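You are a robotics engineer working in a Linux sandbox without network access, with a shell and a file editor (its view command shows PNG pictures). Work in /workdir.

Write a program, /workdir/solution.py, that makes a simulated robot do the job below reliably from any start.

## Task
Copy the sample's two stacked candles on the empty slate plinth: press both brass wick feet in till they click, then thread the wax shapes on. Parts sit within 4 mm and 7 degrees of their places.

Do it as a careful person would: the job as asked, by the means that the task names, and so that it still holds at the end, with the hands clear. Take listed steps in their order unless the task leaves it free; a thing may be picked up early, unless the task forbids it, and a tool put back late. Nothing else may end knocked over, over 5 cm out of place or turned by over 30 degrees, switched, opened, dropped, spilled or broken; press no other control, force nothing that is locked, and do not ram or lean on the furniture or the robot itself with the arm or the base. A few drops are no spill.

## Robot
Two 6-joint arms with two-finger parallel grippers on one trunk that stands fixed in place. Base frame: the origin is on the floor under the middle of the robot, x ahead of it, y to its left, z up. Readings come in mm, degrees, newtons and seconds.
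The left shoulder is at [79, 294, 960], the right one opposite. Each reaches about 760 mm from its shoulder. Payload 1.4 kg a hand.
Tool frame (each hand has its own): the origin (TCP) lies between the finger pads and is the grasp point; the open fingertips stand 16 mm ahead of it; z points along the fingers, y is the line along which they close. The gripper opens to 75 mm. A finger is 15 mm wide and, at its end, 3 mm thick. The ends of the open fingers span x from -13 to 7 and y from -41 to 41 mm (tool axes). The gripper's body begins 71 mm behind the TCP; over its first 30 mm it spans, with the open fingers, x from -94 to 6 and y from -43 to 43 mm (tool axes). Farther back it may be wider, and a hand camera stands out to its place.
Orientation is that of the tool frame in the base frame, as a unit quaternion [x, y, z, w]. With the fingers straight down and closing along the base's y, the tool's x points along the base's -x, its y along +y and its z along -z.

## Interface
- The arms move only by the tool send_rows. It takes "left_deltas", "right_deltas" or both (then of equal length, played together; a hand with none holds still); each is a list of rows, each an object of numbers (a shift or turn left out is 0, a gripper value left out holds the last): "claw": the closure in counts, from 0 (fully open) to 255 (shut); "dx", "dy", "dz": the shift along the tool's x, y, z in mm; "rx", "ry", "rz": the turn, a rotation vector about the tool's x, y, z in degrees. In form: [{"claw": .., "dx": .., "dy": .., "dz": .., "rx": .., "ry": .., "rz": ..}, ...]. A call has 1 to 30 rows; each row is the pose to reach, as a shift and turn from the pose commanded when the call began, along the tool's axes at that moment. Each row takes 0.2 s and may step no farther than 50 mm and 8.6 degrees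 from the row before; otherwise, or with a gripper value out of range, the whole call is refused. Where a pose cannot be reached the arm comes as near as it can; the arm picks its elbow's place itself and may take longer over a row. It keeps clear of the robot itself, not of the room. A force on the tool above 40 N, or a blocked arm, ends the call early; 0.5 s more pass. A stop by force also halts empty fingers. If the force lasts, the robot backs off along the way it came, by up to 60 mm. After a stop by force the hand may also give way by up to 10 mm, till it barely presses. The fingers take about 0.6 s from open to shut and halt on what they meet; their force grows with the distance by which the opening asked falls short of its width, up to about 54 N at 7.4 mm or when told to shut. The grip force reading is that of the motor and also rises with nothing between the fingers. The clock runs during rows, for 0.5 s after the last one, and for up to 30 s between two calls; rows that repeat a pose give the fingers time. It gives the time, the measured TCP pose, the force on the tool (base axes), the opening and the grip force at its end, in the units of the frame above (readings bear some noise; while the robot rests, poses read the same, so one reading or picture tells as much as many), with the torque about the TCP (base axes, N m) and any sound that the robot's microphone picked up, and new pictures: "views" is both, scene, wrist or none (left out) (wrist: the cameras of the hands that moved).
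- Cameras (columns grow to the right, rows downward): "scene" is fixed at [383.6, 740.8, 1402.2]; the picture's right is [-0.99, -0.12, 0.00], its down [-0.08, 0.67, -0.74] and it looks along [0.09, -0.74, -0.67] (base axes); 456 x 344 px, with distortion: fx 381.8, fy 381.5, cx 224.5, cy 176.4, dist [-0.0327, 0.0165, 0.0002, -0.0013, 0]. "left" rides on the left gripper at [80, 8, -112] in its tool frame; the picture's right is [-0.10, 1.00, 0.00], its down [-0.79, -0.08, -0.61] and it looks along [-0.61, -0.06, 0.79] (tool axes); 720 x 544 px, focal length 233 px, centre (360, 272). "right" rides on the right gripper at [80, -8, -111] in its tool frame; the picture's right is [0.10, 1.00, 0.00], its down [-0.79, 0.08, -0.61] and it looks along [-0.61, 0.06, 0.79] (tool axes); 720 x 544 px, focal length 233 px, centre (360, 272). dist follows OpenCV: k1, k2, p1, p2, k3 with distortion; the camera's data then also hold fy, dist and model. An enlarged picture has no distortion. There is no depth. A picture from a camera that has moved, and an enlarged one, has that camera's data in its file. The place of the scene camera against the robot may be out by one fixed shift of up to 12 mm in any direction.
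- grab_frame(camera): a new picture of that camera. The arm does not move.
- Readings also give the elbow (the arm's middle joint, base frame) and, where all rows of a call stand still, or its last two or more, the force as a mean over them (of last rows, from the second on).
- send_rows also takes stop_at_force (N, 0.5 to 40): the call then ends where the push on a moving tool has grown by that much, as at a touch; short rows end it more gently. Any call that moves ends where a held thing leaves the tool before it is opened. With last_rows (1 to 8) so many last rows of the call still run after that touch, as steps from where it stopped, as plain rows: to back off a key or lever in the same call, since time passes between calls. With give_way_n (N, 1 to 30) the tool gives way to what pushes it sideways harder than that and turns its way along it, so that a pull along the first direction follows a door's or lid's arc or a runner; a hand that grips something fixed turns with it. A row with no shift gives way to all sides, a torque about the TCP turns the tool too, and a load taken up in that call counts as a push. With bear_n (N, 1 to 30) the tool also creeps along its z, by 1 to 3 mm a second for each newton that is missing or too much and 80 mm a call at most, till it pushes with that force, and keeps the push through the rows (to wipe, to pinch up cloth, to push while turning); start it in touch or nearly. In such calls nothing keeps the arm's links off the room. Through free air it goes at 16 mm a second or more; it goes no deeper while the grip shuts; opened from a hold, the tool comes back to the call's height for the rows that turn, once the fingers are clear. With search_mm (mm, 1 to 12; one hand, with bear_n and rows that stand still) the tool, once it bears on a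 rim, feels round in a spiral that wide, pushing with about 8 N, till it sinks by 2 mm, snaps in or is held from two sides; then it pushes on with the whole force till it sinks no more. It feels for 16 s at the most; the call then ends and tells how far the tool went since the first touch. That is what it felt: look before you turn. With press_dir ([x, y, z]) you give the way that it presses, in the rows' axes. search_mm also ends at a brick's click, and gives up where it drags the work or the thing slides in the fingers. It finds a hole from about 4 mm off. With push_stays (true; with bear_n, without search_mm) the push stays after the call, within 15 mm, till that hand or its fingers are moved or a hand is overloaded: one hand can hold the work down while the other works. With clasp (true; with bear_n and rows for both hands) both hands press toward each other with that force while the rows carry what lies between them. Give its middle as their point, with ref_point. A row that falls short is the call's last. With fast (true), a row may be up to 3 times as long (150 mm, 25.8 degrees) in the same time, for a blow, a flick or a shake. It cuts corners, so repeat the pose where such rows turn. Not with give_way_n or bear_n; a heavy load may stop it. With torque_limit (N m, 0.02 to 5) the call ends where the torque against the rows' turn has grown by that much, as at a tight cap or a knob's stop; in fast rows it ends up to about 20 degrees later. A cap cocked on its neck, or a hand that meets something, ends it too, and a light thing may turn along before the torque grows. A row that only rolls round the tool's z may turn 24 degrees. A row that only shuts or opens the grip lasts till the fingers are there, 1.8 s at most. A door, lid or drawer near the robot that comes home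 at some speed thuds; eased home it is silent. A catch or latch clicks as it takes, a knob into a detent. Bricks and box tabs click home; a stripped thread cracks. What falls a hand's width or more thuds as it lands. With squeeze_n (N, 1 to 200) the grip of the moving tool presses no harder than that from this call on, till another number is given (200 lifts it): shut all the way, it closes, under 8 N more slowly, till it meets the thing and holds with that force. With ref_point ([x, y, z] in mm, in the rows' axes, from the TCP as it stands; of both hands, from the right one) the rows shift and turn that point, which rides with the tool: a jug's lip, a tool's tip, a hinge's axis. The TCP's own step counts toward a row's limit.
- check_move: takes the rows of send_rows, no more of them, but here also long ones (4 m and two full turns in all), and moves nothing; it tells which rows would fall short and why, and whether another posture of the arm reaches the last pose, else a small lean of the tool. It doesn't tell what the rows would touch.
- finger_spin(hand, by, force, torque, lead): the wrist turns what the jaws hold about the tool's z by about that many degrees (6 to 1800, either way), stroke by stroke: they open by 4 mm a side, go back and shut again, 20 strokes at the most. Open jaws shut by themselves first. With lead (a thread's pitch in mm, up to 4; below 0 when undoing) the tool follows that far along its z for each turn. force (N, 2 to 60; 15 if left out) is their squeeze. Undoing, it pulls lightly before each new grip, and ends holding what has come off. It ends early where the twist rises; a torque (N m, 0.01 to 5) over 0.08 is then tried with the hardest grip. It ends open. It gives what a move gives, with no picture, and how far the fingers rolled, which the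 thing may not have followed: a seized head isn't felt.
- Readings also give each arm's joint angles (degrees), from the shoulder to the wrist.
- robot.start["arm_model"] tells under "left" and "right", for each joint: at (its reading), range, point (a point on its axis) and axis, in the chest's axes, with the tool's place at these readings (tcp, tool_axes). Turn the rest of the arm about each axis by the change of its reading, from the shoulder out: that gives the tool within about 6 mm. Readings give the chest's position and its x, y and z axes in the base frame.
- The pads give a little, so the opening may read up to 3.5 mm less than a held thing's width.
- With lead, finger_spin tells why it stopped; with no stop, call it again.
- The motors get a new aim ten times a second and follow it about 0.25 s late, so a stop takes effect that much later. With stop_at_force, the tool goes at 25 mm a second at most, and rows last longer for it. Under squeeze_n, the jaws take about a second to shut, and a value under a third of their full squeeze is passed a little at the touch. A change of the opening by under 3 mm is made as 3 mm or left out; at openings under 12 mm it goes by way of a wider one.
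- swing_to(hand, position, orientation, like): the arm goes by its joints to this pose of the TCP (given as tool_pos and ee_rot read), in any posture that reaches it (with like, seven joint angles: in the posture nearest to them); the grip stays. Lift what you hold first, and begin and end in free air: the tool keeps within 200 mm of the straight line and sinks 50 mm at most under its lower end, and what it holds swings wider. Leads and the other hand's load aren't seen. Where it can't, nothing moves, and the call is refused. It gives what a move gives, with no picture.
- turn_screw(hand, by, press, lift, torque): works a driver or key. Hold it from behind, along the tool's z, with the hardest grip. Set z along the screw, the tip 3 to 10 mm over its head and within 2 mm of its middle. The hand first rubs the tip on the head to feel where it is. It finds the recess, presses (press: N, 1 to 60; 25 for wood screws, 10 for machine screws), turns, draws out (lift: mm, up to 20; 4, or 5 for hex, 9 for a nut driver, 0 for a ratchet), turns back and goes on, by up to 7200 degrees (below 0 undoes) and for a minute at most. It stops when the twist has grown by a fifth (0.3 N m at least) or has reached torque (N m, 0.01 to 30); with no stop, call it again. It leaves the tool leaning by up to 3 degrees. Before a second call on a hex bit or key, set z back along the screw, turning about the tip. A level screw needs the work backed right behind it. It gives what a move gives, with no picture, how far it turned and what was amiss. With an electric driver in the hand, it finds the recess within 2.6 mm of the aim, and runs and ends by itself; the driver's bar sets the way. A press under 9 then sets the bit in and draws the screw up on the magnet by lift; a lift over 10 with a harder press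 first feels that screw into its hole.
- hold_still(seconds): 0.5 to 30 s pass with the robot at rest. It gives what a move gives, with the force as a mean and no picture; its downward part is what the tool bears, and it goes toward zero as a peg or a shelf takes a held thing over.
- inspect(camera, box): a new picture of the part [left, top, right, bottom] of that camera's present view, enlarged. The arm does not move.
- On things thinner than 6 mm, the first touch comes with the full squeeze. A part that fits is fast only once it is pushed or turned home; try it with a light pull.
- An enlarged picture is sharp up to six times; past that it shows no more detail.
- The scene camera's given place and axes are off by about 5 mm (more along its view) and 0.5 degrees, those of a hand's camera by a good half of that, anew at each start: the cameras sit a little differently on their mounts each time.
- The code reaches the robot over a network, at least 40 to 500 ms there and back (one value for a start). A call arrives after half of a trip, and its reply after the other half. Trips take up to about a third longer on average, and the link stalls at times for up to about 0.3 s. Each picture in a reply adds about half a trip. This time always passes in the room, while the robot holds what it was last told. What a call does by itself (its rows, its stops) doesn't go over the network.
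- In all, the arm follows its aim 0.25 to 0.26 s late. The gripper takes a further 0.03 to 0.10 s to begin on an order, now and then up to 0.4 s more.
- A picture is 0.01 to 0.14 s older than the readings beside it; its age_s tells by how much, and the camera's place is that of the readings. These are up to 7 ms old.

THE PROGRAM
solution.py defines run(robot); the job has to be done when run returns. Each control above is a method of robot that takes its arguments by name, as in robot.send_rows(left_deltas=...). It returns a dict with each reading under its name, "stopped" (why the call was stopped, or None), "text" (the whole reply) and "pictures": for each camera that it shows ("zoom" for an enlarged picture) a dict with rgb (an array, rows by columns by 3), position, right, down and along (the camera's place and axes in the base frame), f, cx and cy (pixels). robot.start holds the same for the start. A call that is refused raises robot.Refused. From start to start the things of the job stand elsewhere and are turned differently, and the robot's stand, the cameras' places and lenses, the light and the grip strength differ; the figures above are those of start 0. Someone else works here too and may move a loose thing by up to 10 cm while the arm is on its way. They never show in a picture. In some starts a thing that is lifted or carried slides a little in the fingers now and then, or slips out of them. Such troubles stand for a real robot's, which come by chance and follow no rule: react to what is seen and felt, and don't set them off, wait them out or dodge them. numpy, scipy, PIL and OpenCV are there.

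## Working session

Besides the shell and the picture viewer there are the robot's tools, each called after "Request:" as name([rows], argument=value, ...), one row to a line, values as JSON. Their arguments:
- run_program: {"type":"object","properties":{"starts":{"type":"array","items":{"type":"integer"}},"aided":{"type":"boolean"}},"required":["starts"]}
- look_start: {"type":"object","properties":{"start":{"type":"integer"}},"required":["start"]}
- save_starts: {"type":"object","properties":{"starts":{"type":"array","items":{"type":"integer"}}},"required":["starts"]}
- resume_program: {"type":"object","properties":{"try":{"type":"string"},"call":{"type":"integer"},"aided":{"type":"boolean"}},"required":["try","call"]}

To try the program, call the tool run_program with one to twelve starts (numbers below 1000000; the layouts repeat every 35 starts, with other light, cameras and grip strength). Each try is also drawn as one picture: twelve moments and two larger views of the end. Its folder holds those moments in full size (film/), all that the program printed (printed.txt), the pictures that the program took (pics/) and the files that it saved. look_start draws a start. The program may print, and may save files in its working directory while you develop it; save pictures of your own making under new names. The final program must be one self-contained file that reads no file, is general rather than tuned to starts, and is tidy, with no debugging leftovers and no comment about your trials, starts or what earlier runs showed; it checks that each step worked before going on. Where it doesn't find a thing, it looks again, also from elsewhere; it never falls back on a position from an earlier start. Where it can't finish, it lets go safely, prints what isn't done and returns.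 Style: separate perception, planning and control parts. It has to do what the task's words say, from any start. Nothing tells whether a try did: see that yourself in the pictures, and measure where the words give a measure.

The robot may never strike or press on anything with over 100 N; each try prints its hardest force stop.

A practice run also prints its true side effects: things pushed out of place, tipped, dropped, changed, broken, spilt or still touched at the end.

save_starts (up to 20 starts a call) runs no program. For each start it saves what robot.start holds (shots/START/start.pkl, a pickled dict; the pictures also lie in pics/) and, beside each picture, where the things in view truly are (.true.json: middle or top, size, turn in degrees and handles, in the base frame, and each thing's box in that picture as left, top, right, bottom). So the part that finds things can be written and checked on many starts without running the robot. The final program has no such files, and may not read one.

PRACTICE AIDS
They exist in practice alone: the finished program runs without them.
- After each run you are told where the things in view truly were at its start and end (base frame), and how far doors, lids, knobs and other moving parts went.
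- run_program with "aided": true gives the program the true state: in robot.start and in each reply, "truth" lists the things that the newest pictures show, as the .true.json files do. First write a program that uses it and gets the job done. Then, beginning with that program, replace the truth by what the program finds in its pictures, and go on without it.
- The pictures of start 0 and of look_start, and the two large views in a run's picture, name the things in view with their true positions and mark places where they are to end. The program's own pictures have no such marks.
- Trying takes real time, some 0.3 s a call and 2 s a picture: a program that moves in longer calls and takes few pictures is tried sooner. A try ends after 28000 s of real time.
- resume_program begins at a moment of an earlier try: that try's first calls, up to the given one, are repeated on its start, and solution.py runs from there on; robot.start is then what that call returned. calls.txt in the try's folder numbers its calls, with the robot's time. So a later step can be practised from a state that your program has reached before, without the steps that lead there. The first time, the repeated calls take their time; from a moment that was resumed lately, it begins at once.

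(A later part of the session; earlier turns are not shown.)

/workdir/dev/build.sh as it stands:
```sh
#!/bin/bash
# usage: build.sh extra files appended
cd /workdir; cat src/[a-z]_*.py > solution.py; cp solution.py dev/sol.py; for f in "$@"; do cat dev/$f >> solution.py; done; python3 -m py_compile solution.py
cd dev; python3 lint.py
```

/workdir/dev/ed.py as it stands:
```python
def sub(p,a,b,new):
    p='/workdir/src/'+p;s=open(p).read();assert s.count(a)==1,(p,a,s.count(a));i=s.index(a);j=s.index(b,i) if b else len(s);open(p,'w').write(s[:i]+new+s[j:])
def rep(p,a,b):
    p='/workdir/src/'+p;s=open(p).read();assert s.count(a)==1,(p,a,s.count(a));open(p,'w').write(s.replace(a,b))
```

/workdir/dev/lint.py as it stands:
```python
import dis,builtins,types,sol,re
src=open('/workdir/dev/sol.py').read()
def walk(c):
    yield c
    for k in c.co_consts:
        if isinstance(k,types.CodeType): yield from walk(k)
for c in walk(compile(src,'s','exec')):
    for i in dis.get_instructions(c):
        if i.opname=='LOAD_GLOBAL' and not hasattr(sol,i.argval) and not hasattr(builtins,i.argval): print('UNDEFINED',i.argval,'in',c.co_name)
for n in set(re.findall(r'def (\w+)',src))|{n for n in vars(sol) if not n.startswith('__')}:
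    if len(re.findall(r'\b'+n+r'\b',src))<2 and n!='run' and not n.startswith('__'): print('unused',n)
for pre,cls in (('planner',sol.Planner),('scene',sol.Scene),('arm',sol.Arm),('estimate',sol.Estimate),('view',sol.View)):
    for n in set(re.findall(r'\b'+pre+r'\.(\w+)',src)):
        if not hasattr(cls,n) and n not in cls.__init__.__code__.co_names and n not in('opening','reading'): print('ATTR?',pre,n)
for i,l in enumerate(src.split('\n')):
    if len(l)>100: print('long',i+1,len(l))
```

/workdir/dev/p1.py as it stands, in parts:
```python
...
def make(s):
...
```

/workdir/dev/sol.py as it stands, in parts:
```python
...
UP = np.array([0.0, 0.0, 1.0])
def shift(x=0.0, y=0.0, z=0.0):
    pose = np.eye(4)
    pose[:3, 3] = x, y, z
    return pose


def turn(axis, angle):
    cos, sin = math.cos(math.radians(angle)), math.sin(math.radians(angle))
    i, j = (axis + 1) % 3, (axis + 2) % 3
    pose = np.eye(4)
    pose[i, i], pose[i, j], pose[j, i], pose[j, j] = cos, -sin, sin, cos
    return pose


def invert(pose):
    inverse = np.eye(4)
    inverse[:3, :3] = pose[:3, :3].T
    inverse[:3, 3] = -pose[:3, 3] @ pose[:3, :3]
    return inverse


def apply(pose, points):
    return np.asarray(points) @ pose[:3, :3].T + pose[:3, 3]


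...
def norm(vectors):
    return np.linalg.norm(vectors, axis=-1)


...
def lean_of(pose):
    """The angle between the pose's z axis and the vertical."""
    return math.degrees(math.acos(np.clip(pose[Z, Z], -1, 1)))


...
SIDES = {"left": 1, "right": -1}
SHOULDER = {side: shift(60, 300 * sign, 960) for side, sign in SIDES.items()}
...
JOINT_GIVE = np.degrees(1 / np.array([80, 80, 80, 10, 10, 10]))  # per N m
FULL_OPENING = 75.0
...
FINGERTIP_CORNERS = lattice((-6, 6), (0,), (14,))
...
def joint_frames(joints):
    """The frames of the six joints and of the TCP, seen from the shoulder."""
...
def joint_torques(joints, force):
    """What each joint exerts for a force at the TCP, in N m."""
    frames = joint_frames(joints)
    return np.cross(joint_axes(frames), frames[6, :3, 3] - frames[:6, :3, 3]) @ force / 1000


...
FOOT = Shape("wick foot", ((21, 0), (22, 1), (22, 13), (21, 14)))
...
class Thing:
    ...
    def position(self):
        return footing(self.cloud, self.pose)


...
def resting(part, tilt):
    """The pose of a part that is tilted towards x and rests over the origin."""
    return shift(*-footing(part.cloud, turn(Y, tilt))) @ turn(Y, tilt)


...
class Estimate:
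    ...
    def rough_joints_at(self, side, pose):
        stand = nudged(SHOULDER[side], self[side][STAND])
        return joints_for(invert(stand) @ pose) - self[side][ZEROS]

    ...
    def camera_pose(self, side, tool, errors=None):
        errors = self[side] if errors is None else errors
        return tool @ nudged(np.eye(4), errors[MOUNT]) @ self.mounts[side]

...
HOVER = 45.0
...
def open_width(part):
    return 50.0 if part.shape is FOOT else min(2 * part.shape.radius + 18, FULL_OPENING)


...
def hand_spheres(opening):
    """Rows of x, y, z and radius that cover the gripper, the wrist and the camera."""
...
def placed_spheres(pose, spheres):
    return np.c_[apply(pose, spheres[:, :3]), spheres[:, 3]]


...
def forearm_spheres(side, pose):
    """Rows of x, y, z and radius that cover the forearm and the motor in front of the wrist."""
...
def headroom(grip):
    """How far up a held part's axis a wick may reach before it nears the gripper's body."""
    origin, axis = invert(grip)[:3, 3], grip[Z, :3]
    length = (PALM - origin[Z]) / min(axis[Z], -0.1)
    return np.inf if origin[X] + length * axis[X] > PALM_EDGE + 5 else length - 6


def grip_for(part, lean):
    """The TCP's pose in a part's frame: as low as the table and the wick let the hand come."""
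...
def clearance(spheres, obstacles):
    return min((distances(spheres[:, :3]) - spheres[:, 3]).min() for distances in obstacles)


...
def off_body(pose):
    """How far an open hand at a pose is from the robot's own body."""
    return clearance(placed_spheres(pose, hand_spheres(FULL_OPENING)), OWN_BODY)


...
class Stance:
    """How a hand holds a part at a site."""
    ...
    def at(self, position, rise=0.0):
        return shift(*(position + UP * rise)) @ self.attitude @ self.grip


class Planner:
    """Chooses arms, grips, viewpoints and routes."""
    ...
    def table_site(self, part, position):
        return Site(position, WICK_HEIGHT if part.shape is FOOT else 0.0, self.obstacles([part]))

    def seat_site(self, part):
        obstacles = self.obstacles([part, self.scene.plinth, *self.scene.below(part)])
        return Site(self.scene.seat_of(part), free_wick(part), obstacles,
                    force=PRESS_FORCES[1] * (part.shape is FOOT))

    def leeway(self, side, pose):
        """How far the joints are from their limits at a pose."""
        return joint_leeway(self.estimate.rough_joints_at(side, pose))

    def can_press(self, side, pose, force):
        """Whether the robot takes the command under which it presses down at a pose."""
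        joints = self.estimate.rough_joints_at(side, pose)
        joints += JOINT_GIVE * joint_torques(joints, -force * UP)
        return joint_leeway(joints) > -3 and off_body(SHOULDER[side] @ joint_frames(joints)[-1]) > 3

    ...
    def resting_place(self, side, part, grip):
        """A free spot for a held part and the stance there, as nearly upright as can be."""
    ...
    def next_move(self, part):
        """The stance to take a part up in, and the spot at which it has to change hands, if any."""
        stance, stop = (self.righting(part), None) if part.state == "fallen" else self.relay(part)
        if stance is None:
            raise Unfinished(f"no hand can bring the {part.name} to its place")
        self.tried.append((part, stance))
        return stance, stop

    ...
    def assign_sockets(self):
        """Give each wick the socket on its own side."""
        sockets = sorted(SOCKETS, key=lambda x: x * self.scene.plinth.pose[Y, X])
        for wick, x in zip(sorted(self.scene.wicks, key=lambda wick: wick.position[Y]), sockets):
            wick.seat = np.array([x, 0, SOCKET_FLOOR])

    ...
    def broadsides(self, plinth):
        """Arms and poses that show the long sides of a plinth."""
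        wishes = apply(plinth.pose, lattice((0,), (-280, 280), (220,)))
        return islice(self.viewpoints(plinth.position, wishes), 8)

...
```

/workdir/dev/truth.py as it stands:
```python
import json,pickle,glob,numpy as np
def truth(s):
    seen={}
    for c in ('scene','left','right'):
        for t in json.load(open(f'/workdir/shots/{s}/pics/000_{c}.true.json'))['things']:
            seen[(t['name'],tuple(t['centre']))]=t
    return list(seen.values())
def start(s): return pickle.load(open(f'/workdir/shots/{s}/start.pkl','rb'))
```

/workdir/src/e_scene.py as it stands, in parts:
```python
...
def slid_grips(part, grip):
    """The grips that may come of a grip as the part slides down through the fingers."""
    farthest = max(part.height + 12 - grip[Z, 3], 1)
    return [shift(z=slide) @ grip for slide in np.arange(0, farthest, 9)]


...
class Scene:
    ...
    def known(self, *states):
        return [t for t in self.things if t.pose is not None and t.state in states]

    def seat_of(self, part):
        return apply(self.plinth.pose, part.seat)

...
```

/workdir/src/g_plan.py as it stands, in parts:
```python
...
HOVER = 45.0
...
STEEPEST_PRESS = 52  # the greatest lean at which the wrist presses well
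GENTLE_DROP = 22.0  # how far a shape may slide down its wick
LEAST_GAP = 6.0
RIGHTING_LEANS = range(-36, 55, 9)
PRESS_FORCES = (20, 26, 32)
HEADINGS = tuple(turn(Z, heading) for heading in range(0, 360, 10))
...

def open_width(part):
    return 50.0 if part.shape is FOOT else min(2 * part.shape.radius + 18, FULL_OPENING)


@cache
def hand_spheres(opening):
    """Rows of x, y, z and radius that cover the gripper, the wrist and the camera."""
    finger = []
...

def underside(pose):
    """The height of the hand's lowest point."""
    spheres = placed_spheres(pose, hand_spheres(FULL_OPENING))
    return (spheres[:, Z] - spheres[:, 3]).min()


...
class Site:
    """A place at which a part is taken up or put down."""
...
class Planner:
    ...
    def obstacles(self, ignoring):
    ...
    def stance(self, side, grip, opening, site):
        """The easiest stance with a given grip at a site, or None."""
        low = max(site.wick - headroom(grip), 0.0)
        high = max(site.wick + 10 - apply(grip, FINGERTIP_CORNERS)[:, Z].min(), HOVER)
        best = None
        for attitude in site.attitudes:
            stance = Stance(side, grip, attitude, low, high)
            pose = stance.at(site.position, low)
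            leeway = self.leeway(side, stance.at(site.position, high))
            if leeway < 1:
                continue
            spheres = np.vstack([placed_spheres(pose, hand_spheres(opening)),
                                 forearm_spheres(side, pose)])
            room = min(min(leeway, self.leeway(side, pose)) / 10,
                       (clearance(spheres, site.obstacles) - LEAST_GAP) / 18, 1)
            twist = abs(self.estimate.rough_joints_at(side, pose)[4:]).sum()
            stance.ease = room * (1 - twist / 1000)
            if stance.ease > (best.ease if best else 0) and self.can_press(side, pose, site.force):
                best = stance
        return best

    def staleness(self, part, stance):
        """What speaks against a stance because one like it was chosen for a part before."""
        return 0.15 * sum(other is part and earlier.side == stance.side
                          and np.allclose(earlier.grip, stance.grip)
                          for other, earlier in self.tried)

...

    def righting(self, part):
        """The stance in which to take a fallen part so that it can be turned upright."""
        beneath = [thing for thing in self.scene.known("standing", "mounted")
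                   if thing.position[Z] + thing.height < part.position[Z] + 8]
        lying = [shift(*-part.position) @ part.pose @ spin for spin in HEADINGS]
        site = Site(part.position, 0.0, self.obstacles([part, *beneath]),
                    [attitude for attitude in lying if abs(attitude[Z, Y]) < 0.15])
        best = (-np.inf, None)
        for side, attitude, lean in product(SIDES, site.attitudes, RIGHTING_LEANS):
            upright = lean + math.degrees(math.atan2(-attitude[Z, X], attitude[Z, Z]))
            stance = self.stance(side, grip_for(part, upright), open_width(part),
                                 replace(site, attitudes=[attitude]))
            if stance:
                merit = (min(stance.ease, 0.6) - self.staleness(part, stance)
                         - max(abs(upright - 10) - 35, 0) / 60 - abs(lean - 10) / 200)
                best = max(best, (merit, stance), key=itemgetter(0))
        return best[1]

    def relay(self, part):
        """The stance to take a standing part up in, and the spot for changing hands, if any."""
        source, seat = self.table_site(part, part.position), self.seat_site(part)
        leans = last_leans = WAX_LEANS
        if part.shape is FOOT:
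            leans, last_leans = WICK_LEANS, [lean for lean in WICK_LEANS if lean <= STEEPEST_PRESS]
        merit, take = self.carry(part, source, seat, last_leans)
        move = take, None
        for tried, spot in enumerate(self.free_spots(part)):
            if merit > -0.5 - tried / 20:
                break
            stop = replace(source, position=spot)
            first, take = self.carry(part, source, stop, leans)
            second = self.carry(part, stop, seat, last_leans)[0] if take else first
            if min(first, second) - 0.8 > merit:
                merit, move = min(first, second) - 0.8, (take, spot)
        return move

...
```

View /workdir/dev/a.png

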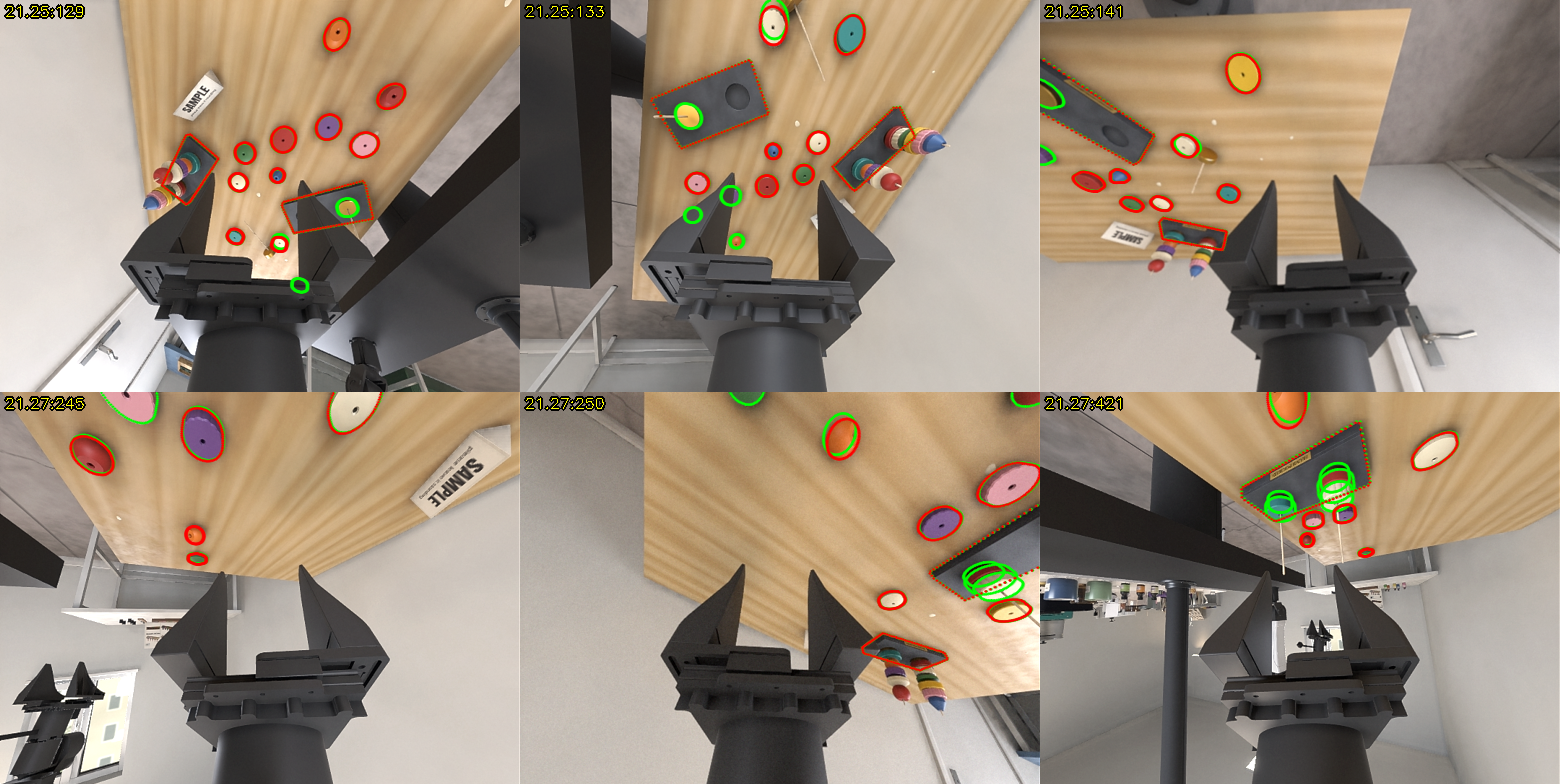

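```bash
cd /workdir/dev; cat > p2.py <<'E'
from p1 import *
rng=np.random.default_rng(int(sys.argv[1]))
def L(p): return math.degrees(math.atan2(-p[2,0],-p[2,2]))
for s in map(int,sys.argv[1:]):
    sc=make(s);pl=Planner(sc);o=[]
    for P in (sc.sample,sc.plinth):
        E=[apply(invert(P.pose),sc.estimate.camera_pose(*v)[:3,3]) for v in pl.broadsides(P)][:3];o.append(' '.join(f'{abs(e[1])/max(abs(e[0]),e[2]):.1f}' for e in E))
    for p,t in ((sc.wicks[1],90),(sc.wax[8],rng.uniform(50,90)),(sc.wax[10],rng.choice([123,180])),(sc.wax[0],25)):
        if p.pose is None: continue
        old=p.pose;p.pose=shift(*p.position)@turn(Z,rng.uniform(0,360))@resting(p,t);p.state='fallen';t0=time.time();w=f'{p.shape.name[:4]}{t:.0f}'
        try:
          for k in range(4):
            st,_=pl.next_move(p);pos,put=pl.resting_place(st.side,p,st.grip);r=lean_of(put.attitude);w+=f' {L(st.at(p.position)):.0f}>{L(put.at(pos)):.0f}={r:.0f}'+(f'e{st.ease:.1f}' if st.ease<.4 else '')
            if r<30: break
            p.pose=shift(*pos)@put.attitude
        except Unfinished as e: w+=' FAIL '+str(e)[:8]
        o.append(w+f' {time.time()-t0:.0f}s');p.pose=old;p.state='standing'
    print(s,' | '.join(o))
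E
export OMP_NUM_THREADS=1; (python3 p2.py $(seq 0 2 34) > /tmp/a.txt 2>&1 &  python3 p1.py 3 5 16 17 18 19 20 25 28 29 30 31 33 34 > /tmp/b.txt 2>&1; wait); cat /tmp/a.txt /tmp/b.txt
```

```text
0 1.6 1.6 1.6 | 1.1 1.7 0.7 | wick90 54>60=84 -27>57=0e0.3 0s | ball75 9>54=30 0s | cone180 54>-42=84 -9>51=24 1s | disc25 9>34=0 0s
2 1.6 1.6 1.6 | 1.1 1.7 0.8 | wick90 45>-45=0 0s | ball74 54>-20=0 0s | cone123 9>54=78 9>51=36 9>45=0 0s | disc25 9>34=0 0s
4 1.6 1.6 1.6 | 1.2 1.7 0.8 | wick90 18>78=30 0s | ball50 27>-23=0 0s | cone123 -36>51=36 9>45=0 0s | disc25 9>34=0 0s
6 1.6 1.6 1.6 | 1.1 1.7 0.8 | wick90 45>-45=0 0s | ball72 45>-27=0 0s | cone180 -36>54=90 36>-42=12 1s | disc25 9>34=0 0s
8 1.6 1.6 1.6 | 1.2 1.1 1.8 | wick90 45>-45=0 0s | ball77 45>-32=0 0s | cone180 27>-39=114 9>-39=66 -0>-42=24 0s | disc25 9>34=0 0s
10 1.1 1.8 1.1 | 1.1 1.7 0.7 | wick90 FAIL no hand  0s | ball77 45>-32=0 0s | cone180 54>-42=84 45>-39=0 1s | disc25 9>33=0 0s
12 1.6 1.6 1.6 | 1.2 1.7 0.8 | wick90 -36>54=0 0s | ball79 54>-25=0 0s | cone180 -36>54=90 0>54=36 9>45=0 1s | disc25 9>34=0 0s
14 1.6 1.0 1.6 | 1.1 1.7 0.7 | wick90 45>-45=0 0s | ball64 27>-37=0 0s | cone180 -36>54=90 0>54=36 9>45=0 1s | disc25 -9>-33=0 0s
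16 1.6 1.6 1.6 | 1.1 1.1 0.8 | wick90 -27>63=0e0.0 0s | ball66 45>-21=0 0s | cone123 18>51=90 18>54=54 9>51=12 0s | disc25 FAIL no hand  0s
18 1.6 1.6 1.6 | 1.1 0.8 1.1 | wick90 FAIL no hand  0s | ball81 18>51=48 27>-21=0 0s | cone180 54>-42=84 -27>51=6 1s | disc25 -0>-25=0 0s
20 1.2 1.7 1.0 | 1.1 1.7 0.7 | wick90 -18>-78=30e0.0 0s | ball56 36>-20=0e0.3 0s | cone180 -36>54=90 36>-42=12e0.2 1s | disc25 9>-15=0 0s
22 1.6 1.6 1.6 | 1.1 1.7 0.8 | wick90 54>60=84 9>81=12 0s | ball58 36>-22=0 0s | cone123 FAIL no hand  0s | disc25 54>29=0 0s
24 1.6 1.6 1.6 | 1.1 1.7 0.8 | wick90 -36>54=0 0s | ball58 18>52=24 0s | cone180 54>-42=84 -27>51=6 1s | disc25 36>54=6 0s
26 1.6 1.6 1.6 | 1.1 1.1 1.7 | wick90 -9>81=0 0s | ball68 45>-23=0 0s | cone180 -36>54=90 36>-42=12 1s | disc25 27>3=0 0s
28 1.6 1.6 1.6 | 1.1 1.6 1.7 | wick90 -9>-81=18 0s | ball90 54>-36=0e0.3 0s | cone180 -36>54=90 -9>51=30 0s | disc25 9>-15=0 0s
30 1.1 1.1 0.8 | 1.1 1.1 1.7 | wick90 45>-45=0e0.2 0s | ball81 54>-27=0 0s | cone180 36>-42=102 45>-39=18e0.3 1s | disc25 -9>16=0 0s
32 1.6 1.6 1.6 | 1.2 1.7 0.8 | wick90 9>81=18e0.1 0s | ball55 -9>45=0 0s | cone123 9>54=78 -9>51=18 0s | disc25 9>34=0 0s
34 1.6 1.6 1.6 | 1.1 1.1 0.8 | wick90 0>78=12 0s | ball89 0>53=36 9>45=0 0s | cone180 54>-42=84 -27>51=6 0s | disc25 18>43=0 0s
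3 l30 r45>l45 r15>l54d2 l-16 l45d6 l-16 l45 l45 l45e0.4 l30 l45 r50 l45 8s
5 r12 l12 r-16 l-26 l-16 r-16 r-16 l30 l15 FAIL[204. -21.] r-16 r-16 l-16 73s
16 r45 r45 r50d12 l-16 l-16 l45d6e0.2 l45 l15d3 l15 l15 r15 l45 l30 6s
17 r45 l30 r50d12 l50d12 r45d6 l45d6 l45 l30 l45 l30 l45 l45 r45 4s
18 r45e0.3 r30 l-16e0.4 l-16 l-16 r45d6 r45 r30 l15 l15 r-16 r30 l0 8s
19 r45e0.2 r45 r-26e0.1 l-16 r-26e0.2 r-16 r-16e0.2 r-16 l15 l15 r-16 r0 l15 7s
20 r30 l52e0.1 r-16 l-16 l-16 l50 r-16 r30 l0 l-16 l0 r30 l30 7s
25 l60>r45e0.2 r45 r-16 r50d12 l-16 r-16 r30d6 l30 l-16 l30 r0 r0 r15 11s
28 l45 l45e0.4 r54d2 l-16 l-26 r45d6 l45 r45 l30 l15 l15 r45 l15 5s
29 l45 l30 r-16 r-16 r-16 r-16 r-16 r30 l45 r30 r15 r15 l45 6s
30 FAIL[538. -41.] r45 l54d2 l-26 l-16 r45d6 r45 r30 l-16 l-26 l-16 r45 l-16 38s
31 r52 l45 r50d12 l30>r54d2 r45d6 r50 r45 r54 r45 l50e0.2 l45 l50 l30 6s
33 r30 l45e0.3 r-16 l-16 l-16 r45d6 r-16 r30 l-16 l15 r15 r-16 l0 8s
34 r52 l30 r-16 l54d2 r-16 r45d6 r45 r15d3 l45e0.3 l30 r15 r45 l45 4s
```

```bash
cd /workdir/dev; cat > p3.py <<'E'
from p1 import *
def diag(pl,p,site,leans):
    for side in SIDES:
      for lean in leans:
        g=grip_for(p,lean);R=[];low=max(site.wick-headroom(g),0);high=max(site.wick + 10 - apply(g, FINGERTIP_CORNERS)[:, Z].min(), HOVER)
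        for i,a in enumerate(site.attitudes):
            st=Stance(side,g,a,low,high);P=st.at(site.position,low);S=np.vstack([placed_spheres(P,hand_spheres(open_width(p))),forearm_spheres(side,P)])
            lw=min(pl.leeway(side,P),pl.leeway(side,st.at(site.position,high)));c=clearance(S,site.obstacles)
            R.append((round(min(lw,c-6)),i*10,round(lw),round(c),bool(pl.can_press(side,P,site.force))))
        if max(R)[0]>-6: print('  ',side,lean,*sorted(R)[::-1][:3])
for s,xy in ((5,(204,-21)),(30,(538,-41))):
    sc=make(s);pl=Planner(sc);pl.assign_sockets();p=min(sc.wax+sc.wicks,key=lambda t:norm(t.position[:2]-xy));print(s,p.name,sc.seat_of(p),[(t.name,t.position[:2].round().tolist()) for t in sc.things if norm(t.position-p.position)<150])
    for q in sc.wicks+sc.wax:
        if q.seat[2]<p.seat[2]: q.pose=shift(*sc.seat_of(q));q.state='mounted'
    le=WICK_LEANS if p.shape is FOOT else (-36,-26,-24,-16,-12,0,15,30,45)
    diag(pl,p,pl.table_site(p,p.position),le);print(' seat');diag(pl,p,pl.seat_site(p),le[:4])
E
python3 p3.py
```

```text
5 cream saucer [444.5043638  -41.15030544 833.        ] [('pink rosette', [222.0, -102.0]), ('cream saucer', [204.0, -21.0])]
   left -26 (-3, 310, 2, 3, True) (-4, 320, 5, 2, True) (-6, 340, 13, 0, True)
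   left -24 (-2, 310, 6, 4, False) (-4, 320, 8, 2, True) (-6, 340, 15, 0, True)
   left -16 (0, 320, 19, 6, True) (-6, 340, 25, 0, True) (-6, 330, 22, 0, True)
   left -12 (0, 320, 25, 6, True) (-3, 10, 39, 3, True) (-4, 20, 42, 2, True)
   right -26 (-3, 310, 24, 3, True) (-4, 50, 11, 2, True) (-6, 300, 13, 0, False)
   right -24 (-3, 310, 24, 3, False) (-5, 50, 14, 1, False) (-6, 300, 12, 0, False)
   right -12 (-4, 20, 34, 2, True) (-6, 310, 18, 0, False) (-6, 300, 7, 0, False)
 seat
   left -36 (18, 70, 18, 34, True) (6, 80, 6, 24, True) (0, 60, 0, 39, True)
   left -26 (14, 70, 14, 29, True) (5, 80, 5, 24, True) (-1, 210, 10, 5, True)
   left -24 (13, 70, 13, 29, True) (4, 80, 4, 24, True) (-1, 210, 9, 5, True)
   left -16 (7, 70, 7, 27, True) (3, 80, 3, 24, True) (0, 210, 3, 6, True)
   right -36 (17, 290, 17, 46, True) (17, 280, 17, 42, True) (5, 270, 5, 40, True)
   right -26 (16, 290, 16, 47, True) (15, 280, 15, 43, True) (5, 300, 5, 52, True)
   right -24 (15, 290, 15, 47, True) (15, 280, 15, 43, True) (5, 300, 5, 52, True)
   right -16 (13, 290, 13, 48, True) (12, 280, 12, 43, True) (6, 300, 6, 53, True)
30 footed wick [244.00791985 208.09247487 755.        ] [('teal disc', [508.0, 65.0]), ('orange ball', [546.0, -172.0]), ('footed wick', [538.0, -41.0])]
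   left 30 (-3, 320, -3, 49, True) (-4, 330, -4, 50, True) (-14, 350, -14, 71, True)
   left 45 (42, 340, 42, 53, True) (39, 300, 39, 54, True) (38, 350, 38, 57, True)
   left 52 (45, 340, 54, 51, True) (35, 350, 50, 41, True) (31, 300, 51, 37, True)
   left 60 (36, 340, 57, 42, True) (29, 350, 59, 35, True) (25, 330, 55, 31, True)
   left 68 (29, 350, 54, 35, True) (28, 340, 49, 34, True) (24, 270, 27, 30, True)
   right 30 (33, 30, 33, 70, True) (32, 40, 32, 72, True) (32, 20, 32, 69, True)
   right 45 (57, 50, 57, 64, True) (53, 60, 53, 61, True) (53, 40, 58, 59, True)
   right 52 (53, 50, 53, 63, True) (45, 60, 56, 51, True) (44, 340, 44, 51, True)
   right 60 (45, 50, 45, 60, True) (42, 60, 50, 48, True) (37, 340, 37, 51, True)
   right 68 (40, 60, 45, 46, True) (40, 50, 40, 59, True) (32, 40, 37, 38, True)
 seat
   right 30 (24, 100, 24, 34, False) (21, 90, 28, 27, False) (18, 110, 18, 38, False)
   right 45 (30, 110, 46, 36, False) (25, 100, 53, 31, False) (18, 120, 36, 24, False)
   right 52 (32, 110, 50, 38, False) (26, 100, 55, 32, False) (18, 120, 43, 24, False)
```

```bash
cd /workdir/dev; cat > p4.py <<'E'
from p1 import *
np.set_printoptions(precision=0,suppress=True,linewidth=200)
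sc=make(30);pl=Planner(sc);pl.assign_sockets();print([sc.seat_of(w) for w in sc.wicks]);p=min(sc.wicks,key=lambda t:norm(t.position[:2]-(538,-41)));site=pl.seat_site(p)
for side in SIDES:
  for lean in (-30,-16,0,12,20,30,45):
    g=grip_for(p,lean);low=max(site.wick-headroom(g),0);high=max(site.wick + 10 - apply(g, FINGERTIP_CORNERS)[:, Z].min(), HOVER)
    for i,a in enumerate(site.attitudes):
        st=Stance(side,g,a,low,high);P=st.at(site.position,low);S=np.vstack([placed_spheres(P,hand_spheres(open_width(p))),forearm_spheres(side,P)]);c=clearance(S,site.obstacles)
        if pl.leeway(side,P)>0 and c>6 and i%2==0:
            j=sc.estimate.rough_joints_at(side,P);j2=j+JOINT_GIVE*joint_torques(j,-20*UP)
            print(side,lean,i*10,'lw',round(pl.leeway(side,P)),round(pl.leeway(side,st.at(site.position,high))),'c',round(c),j,j2-j,round(off_body(SHOULDER[side]@joint_frames(j2)[-1])))
E
python3 p4.py; cat ../runs/0{19,21}_start*/log.txt | grep -B1 "HEARD snap" | grep -v "^--" | awk '{print $1}' | paste - - | awk '{print $2-$1}' | sort | uniq -c
```

```text
[array([244., 208., 755.]), array([348., 210., 755.])]
left -30 0 lw 25 3 c 44 [-17.  36. 112.  61.   8. -14.] [  0.   3.   0. -17.  -3.   0.] 82
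left -30 20 lw 29 6 c 54 [ -9.  33. 117.  57.  14. -26.] [  0.   3.   1. -16.  -6.   0.] 78
left -30 40 lw 30 11 c 35 [ -2.  28. 125.  50.  20. -38.] [  0.   2.   1. -14.  -9.   0.] 75
left -30 60 lw 20 17 c 8 [  4.  22. 135.  41.  25. -52.] [  0.   2.   1. -10. -11.   0.] 50
left -30 280 lw 32 8 c 30 [-46.  32. 120.  54. -16.  30.] [  0.   3.   1. -15.   7.  -0.] 30
left -30 340 lw 23 1 c 10 [-24.  38. 109.  63.   2.  -4.] [  0.   3.   0. -18.  -1.   0.] 79
left -16 0 lw 31 13 c 15 [-19.  23. 124.  48.   5. -18.] [  0.   3.   1. -12.  -3.   0.] 54
left -16 300 lw 30 13 c 7 [-37.  23. 125.  47.  -6.  23.] [  0.   3.   1. -11.   4.   0.] 41
left -16 340 lw 33 12 c 16 [-25.  25. 122.  50.   1.  -4.] [  0.   3.   1. -12.  -1.  -0.] 54
right -30 320 lw 18 2 c 16 [ 57.  66.  52.  58. -30.  98.] [ 0.  7.  4.  2. 14.  0.] 43
right -16 320 lw 15 -14 c 38 [ 61.  67.  45.  66. -16. 101.] [ 0.  7.  4.  2. 10.  0.] 19
right 20 20 lw 8 -14 c 41 [72. 66. 36. 66. 16. 50.] [ 0.  7.  4.  3. -1.  0.] -15
right 20 40 lw 17 -14 c 32 [71. 61. 45. 56. 10. 30.] [ 0.  7.  4.  4. -1.  0.] -15
right 20 60 lw 21 -14 c 28 [70. 59. 49. 52.  4. 10.] [ 0.  7.  4.  5. -0.  0.] -11
right 20 80 lw 21 -14 c 29 [ 70.  59.  49.  52.  -3. -10.] [0. 7. 4. 5. 0. 0.] 0
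right 20 100 lw 17 -14 c 36 [ 69.  61.  45.  56. -10. -29.] [0. 7. 4. 4. 1. 0.] 0
right 20 120 lw 8 -14 c 33 [ 69.  66.  36.  66. -15. -50.] [0. 7. 4. 3. 1. 0.] 0
right 30 20 lw 30 7 c 12 [74. 56. 58. 48. 24. 50.] [ 0.  7.  4.  6. -4.  0.] -15
right 30 40 lw 41 24 c 12 [73. 51. 69. 35. 16. 29.] [ 0.  7.  4.  8. -3.  0.] -15
right 30 60 lw 46 31 c 13 [71. 48. 74. 29.  6. 10.] [ 0.  7.  5.  9. -1.  0.] -15
right 30 80 lw 46 31 c 22 [69. 48. 74. 29. -5. -9.] [0. 7. 5. 9. 1. 0.] 0
right 30 100 lw 41 24 c 34 [ 67.  51.  69.  35. -16. -29.] [0. 7. 4. 8. 3. 0.] 0
right 30 120 lw 30 7 c 30 [ 66.  56.  58.  47. -24. -50.] [0. 7. 4. 6. 4. 0.] 0
right 30 140 lw 9 -14 c 13 [ 65.  67.  37.  68. -29. -73.] [0. 7. 4. 3. 5. 0.] 0
right 45 80 lw 57 56 c 14 [68. 41. 98. -4. -8. -8.] [ 0.  7.  5. 16.  1.  0.] 0
right 45 100 lw 62 53 c 31 [ 64.  44.  92.   5. -24. -27.] [ 0.  7.  5. 13.  4.  0.] 0
right 45 120 lw 49 36 c 24 [ 62.  50.  78.  24. -37. -49.] [0. 7. 4. 9. 7. 0.] 0
     38 1
      6 2
```

```bash
cd /workdir/dev; cat > e.py <<'E'
from ed import *
rep('g_plan.py','WAX_LEANS, WICK_LEANS = (-26, -16, 0, 15, 30, 45, 50, 54), (12, 30, 45, 52, 60, 68)','WAX_LEANS, WICK_LEANS = (-26, -16, -8, 0, 15, 30, 45, 50, 54), (-28, 12, 30, 45, 52, 60, 68)')
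sub('g_plan.py','def open_width(','@cache','''def open_width(part):
    if part.shape is FOOT:
        return 26.0 if part.state == "fallen" else 50.0
    return min(2 * part.shape.radius + 18, FULL_OPENING)


''')
sub('g_plan.py','def underside(','    return (spheres','''def underside(pose, opening=FULL_OPENING):
    """The height of the hand's lowest point."""
    spheres = placed_spheres(pose, hand_spheres(opening))
''')
rep('g_plan.py','LEAST_GAP = 6.0\n','GAPS, GAP_EASE = (1, 6, 24), (-2, 0, 1)  # how easy a stance is with so much room round the hand\n')
sub('g_plan.py','            room = min(min(leeway','                best = stance','''            gap, leeway = clearance(spheres, site.obstacles), min(leeway, self.leeway(side, pose))
            twist = abs(self.estimate.rough_joints_at(side, pose)[4:]).sum()
            stance.ease = min(leeway / 10, np.interp(gap, GAPS, GAP_EASE)) * (1 - twist / 1000)
            if (gap > GAPS[0] and leeway > 0 and (not best or stance.ease > best.ease)
                    and self.can_press(side, pose, site.force)):
''')
sub('g_plan.py','    def righting(','    def relay(','''    def righting(self, part):
        """The stance in which to take a fallen part so that it can be turned upright.

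        Where there is no room for that, a wax shape is just moved as it lies.
        """
        beneath = [thing for thing in self.scene.known("standing", "mounted")
                   if thing.position[Z] + thing.height < part.position[Z] + 8]
        site, opening = Site(part.position, 0.0, self.obstacles([part, *beneath])), open_width(part)
        ways = [(shift(*-part.position) @ part.pose @ spin, 0.0) for spin in HEADINGS]
        ways += [(heading, 2.0) for heading in HEADINGS[::2] if part.shape is not FOOT]
        best = (-np.inf, None)
        for (attitude, cost), lean in product(ways, RIGHTING_LEANS):
            site.attitudes = [attitude]
            upright = lean + math.degrees(math.atan2(-attitude[Z, X], attitude[Z, Z]))
            cost += max(abs(upright - 10) - 35, 0) / 80 + abs(lean - 10) / 200 + attitude[Z, Y]**2
            for side, grip in product(SIDES, slid_grips(part, grip_for(part, upright))[:4:3]):
                if underside(attitude @ grip, opening) > 2:
                    if stance := self.stance(side, grip, opening, site):
                        merit = min(stance.ease, 0.6) - cost - self.staleness(part, stance)
                        best = max(best, (merit, stance), key=itemgetter(0))
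        return best[1]

''')
E
python3 e.py; ./build.sh; sed -i 's/t0=time.time();w=/t0=time.time();w=/' p2.py; export OMP_NUM_THREADS=1; (python3 p2.py $(seq 0 2 24) > /tmp/a.txt 2>&1 &  python3 p1.py 5 18 19 20 25 30 33 > /tmp/b.txt 2>&1; wait); cut -d'|' -f3- /tmp/a.txt; cat /tmp/b.txt
```

```text
 wick90 54>60=84 -27>57=0 1s | ball75 9>54=30 0s | cone180 54>-42=84 -9>51=24 1s | disc25 9>34=0 0s
 wick90 45>-45=0 1s | ball74 54>-20=0 0s | cone123 9>54=78 9>51=36 9>45=0 1s | disc25 9>34=0 1s
 wick90 18>78=30 0s | ball50 -9>41=0 0s | cone123 18>-39=66 45>-21=0 1s | disc25 9>34=0 0s
 wick90 54>-36=0 0s | ball72 45>-27=0 0s | cone180 -36>54=90 36>-42=12 2s | disc25 9>34=0 0s
 wick90 45>-45=0 0s | ball77 45>-32=0 0s | cone180 27>27=0 0s | disc25 9>34=0 0s
 wick90 0>90=0e-1.2 0s | ball77 45>-32=0 0s | cone180 54>-42=84 45>-39=0 1s | disc25 9>33=0 0s
 wick90 -36>54=0 1s | ball79 54>-25=0 0s | cone180 -36>54=90 -9>51=30 1s | disc25 9>34=0 0s
 wick90 45>-45=0 0s | ball64 27>-37=0 0s | cone180 -36>54=90 0>54=36 9>45=0 1s | disc25 -9>-33=0 0s
 wick90 36>-54=0 0s | ball66 45>-20=0 0s | cone123 27>54=96 0>54=42e0.4 9>51=0 1s | disc25 27>47=0 0s
 wick90 54>-36=0e0.2 0s | ball81 -9>54=18 0s | cone180 54>-42=84 -27>51=6 1s | disc25 -0>-25=0 1s
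 wick90 45>-45=0 0s | ball56 36>-20=0e0.3 0s | cone180 -36>54=90 9>51=48 18>54=12 1s | disc25 9>-16=0 0s
 wick90 45>69=66 9>75=0 0s | ball58 36>-22=0 0s | cone123 45>45=0e0.2 0s | disc25 54>29=0 0s
 wick90 -36>54=0 0s | ball58 18>52=24 0s | cone180 54>-42=84 -27>51=6 1s | disc25 36>54=6 0s
5 r12 l12 r-16 l-26 l-16 r-16 r-16 l30 l15 r-8e0.2 r-16 r-8 l-8 6s
18 r-28 r30 l-16e0.4 l-16 l-16 r45d6 r45 r30 l15 l15 r-16 r30 l0 7s
19 r-28 r45 r-26e0.1 l-16 r-26e0.2 r-16 r-16e0.2 r-16 l15 l15 r-16 r0 l15 7s
20 r30 l-28 r-16 l-16 l-16 l50 r-16 r30 l0 l-8 l0 r30 l-8 7s
25 r-28 r45 r-16 r50d12 l-16 r-16 r30d6 l30 l-16 l30 r0 r0 r15 7s
30 r-28 r45 l54d2 l-26 l-16 r45d6 r45 r30 l-16 l-26 l-8 r45 l-8 4s
33 r30 l-28 r-16 l-16 l-16 r45d6 r-16 r30 l-8 l15 r15 r-16 l0 6s
```

```bash
cd /workdir && ls && wc -l src/* && cat dev/w.py && cat dev/build.sh
```

```text
__pycache__
dev
pics
runs
shots
solution.py
src
start0
   98 src/a_head.py
  199 src/b_robot.py
  282 src/c_vision.py
  162 src/d_filter.py
  406 src/e_scene.py
  402 src/g_plan.py
  172 src/h_control.py
  310 src/j_job.py
 2031 total


import pickle as _pk, time as _tm, zlib as _zl, traceback as _tb, json as _js
np.set_printoptions(precision=1,suppress=True,linewidth=220)
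class _Proxy:
    def __init__(s,r): s.r=r;s.start=r.start;s.Refused=r.Refused;s.n=0;s.t=0;s.truth=None;s.T={}
    def __getattr__(s,k):
        def f(**a):
            r=getattr(s.r,k)(**a);s.n+=1;s.t=r.get('t',s.t)
            if r.get('pictures'): s.truth=r.get('truth')
            if r.get('heard') or r.get('stopped'): _log('   HEARD',r.get('heard'),r.get('stopped'))
            for l in r['text'].split('\n'):
                if 'out of reach' in l: _log('   TEXT',l)
            return r
        return f
_L=[];_S={};_G={}
def _log(*a): _L.append(f"{_G['p'].n:4d} {_G['p'].t:6.1f} "+' '.join(map(str,a)))
def _tn(t): return t['name'].replace(' wax','').replace(' slate','').replace('finished ','')
def _true(th):
    c=[t for t in _G['p'].truth or [] if _tn(t)==th.name]
    return min(c,key=lambda t:norm(np.array(t['centre'])[:2]-th.position[:2])) if c else None
def _wrap(cls,name,post=None,pre=None):
    f=getattr(cls,name)
    def g(self,*a,**k):
        c=pre(self,*a,**k) if pre else None
        r=f(self,*a,**k)
        if post: post(self,r,c,*a,**k)
        return r
    setattr(cls,name,g)
def _state(sc):
    e=sc.estimate;key=lambda k:k if isinstance(k,str) else sc.things.index(k)
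    return _pk.dumps(dict(mounts=e.mounts,slots={key(k):v for k,v in e.slots.items()},mean=e.mean,cov=e.covariance,eye=e.last_eye,wood=sc.wood,votes={key(k):v for k,v in sc.plate_votes.items()},seen=np.packbits(sc.seen),expl=np.packbits(sc.explained),things=[(t.pose,t.state,t.seat) for t in sc.things]))
def _snap(kind):
    def pre(sc,shot,*a):
        d=dict(kind=kind,side=shot.side,joints=shot.joints.copy(),opening=shot.opening,pic={k:v for k,v in shot.picture.items() if k!='rgb'},truth=shot.truth,state=_state(sc),args=[sc.things.index(x) if isinstance(x,Thing) else x for x in a])
        _S[shot.n,kind]=d;return [(t.state,None if t.pose is None else t.position.copy()) for t in sc.things],_tm.process_time()
    return pre
def _shot(a,r,c,*x,**k): r.n=_G['p'].n;r.truth=_G['p'].truth
def _obs(sc,r,c,shot):
    ch=[f"{t.name}:{s}>{t.state}@{t.position[:2]}" for t,(s,p) in zip(sc.things,c[0]) if s!=t.state or (s=='standing' and norm(p-t.position)>4)]
    _log(f'  look #{shot.n} {shot.side} f{shot.picture["f"]:.0f} n={len(r)}{" P" if sc.plinth in r else ""} {_tm.process_time()-c[1]:.1f}s',*ch)
def _gd(g):
    l=levelled(g);return f"lean {math.degrees(math.asin(l[0,2])):.1f} tcp {l[[0,2],3]} y {invert(g)[1,3]:.1f} roll {math.degrees(g[2,1]):.1f}"
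_wrap(Arm,'shot',_shot)
_wrap(Scene,'observe',_obs,_snap('observe'))
_wrap(Scene,'measure_grip',lambda s,r,c,shot,p,g:_log(f'  grip #{shot.n} w {shot.opening} was',_gd(g),'now',None if r is None else _gd(r)),_snap('grip'))
_wrap(Scene,'read_sample',lambda s,r,c,shot:_log(f'  read #{shot.n}',r,[p.name for p in sorted(s.wax,key=lambda p:tuple(p.seat))] if r else ''),_snap('read'))
_wrap(Scene,'calibrate_mount',lambda s,r,c,shot:_log('  mount',shot.side,r))
_wrap(Arm,'settle',lambda a,r,c,g,*x,**k:_log('  settle',_G['p'].n-c,(a.pose-g)[:3,3]),lambda *a,**k:_G['p'].n)
_wrap(Arm,'close',lambda a,r,c,*x:_log('  close',a.opening))
_wrap(Job,'height_over',lambda j,r,c,p:_log('  over',(j.arm.pose-p)[:3,3]) if '  over' not in _L[-1] or not _L[-1].startswith(f"{_G['p'].n:4d}") else 0)
_wrap(Job,'let_go',None,lambda j,pos,st:_log('  let go',(j.arm.pose-st.at(pos))[:3,3]))
_wrap(Job,'mount',None,lambda j,p:_log('== ',p.name))
_wrap(Job,'stance_at',lambda j,r,c,s:_log(f'  stance h{r.heading} low {r.low:.0f} ease {r.ease:.2f}'))
_wrap(Planner,'next_move',lambda s,r,c,p,*a:_log(f'  plan {p.position[:2]} {r[0].side} h{r[0].heading} ease {r[0].ease:.2f}',_gd(r[0].grip),'via',r[1],f'{_tm.process_time()-c:.1f}s'),lambda *a:_tm.process_time())
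_wrap(Job,'__init__',lambda j,*a:_G.update(job=j))
_wrap(Setback,'__init__',lambda s,r,c,m:_log('SETBACK',m))
_run=run
_ORDER=(['footed wick','red disc','cream rosette','green saucer','yellow disc','pink rosette','blue cone'],['footed wick','teal disc','orange ball','purple rosette','cream saucer','red ball'])
def _check(p):
    T={}
    for c in ('scene','left','right'):
        for t in p.grab_frame(camera=c).get('truth') or []: T[t['name'],tuple(t['centre'])]=t
        if not T or len([t for t in T.values() if 'sample' not in t['name']])>=14: break
    T=list(T.values());pl=[t for t in T if 'plinth' in t['name']]
    if not pl: return 'no truth'
    P=shift(*pl[0]['centre'][:2],740)@turn(Z,pl[0]['yaw']);bad=[];H={f'{c} {s.name}':s.height for c,s in WAX_SHAPES}
    for x,l in zip(SOCKETS,_ORDER):
        z=29
        for n in l:
            w=apply(P,(x,0,z+H[n]/2 if n in H else 86));z+=H.get(n,0)
            c=[(norm(w-t['centre']),t) for t in T if _tn(t)==n]
            if not c: bad.append(n+' unseen');continue
            d,t=min(c,key=lambda c:c[0])
            if d>3 or min(t['tilt'],180-t['tilt'] if 'cone' not in n else 999)>4 or (n not in H and t['centre'][2]>826): bad.append(f"{n} {t['centre']-w} tilt {t['tilt']}")
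    return 'OK' if not bad else 'BAD '+'; '.join(bad)
def run(robot):
    p=_G['p']=_Proxy(robot);t0=_tm.process_time()
    try: _run(p)
    except Exception: print(_tb.format_exc()[-150:]);_log(_tb.format_exc())
    m=f'RESULT {_check(p)} calls {p.n} t {p.t} cpu {_tm.process_time()-t0:.0f}';_log(m);print(m[:60])
    open('log.txt','w').write('\n'.join(_L)+'\n');_pk.dump(_S,open('snaps.pkl','wb'))
#!/bin/bash
# usage: build.sh extra files appended
cd /workdir; cat src/[a-z]_*.py > solution.py; cp solution.py dev/sol.py; for f in "$@"; do cat dev/$f >> solution.py; done; python3 -m py_compile solution.py
cd dev; python3 lint.py
```

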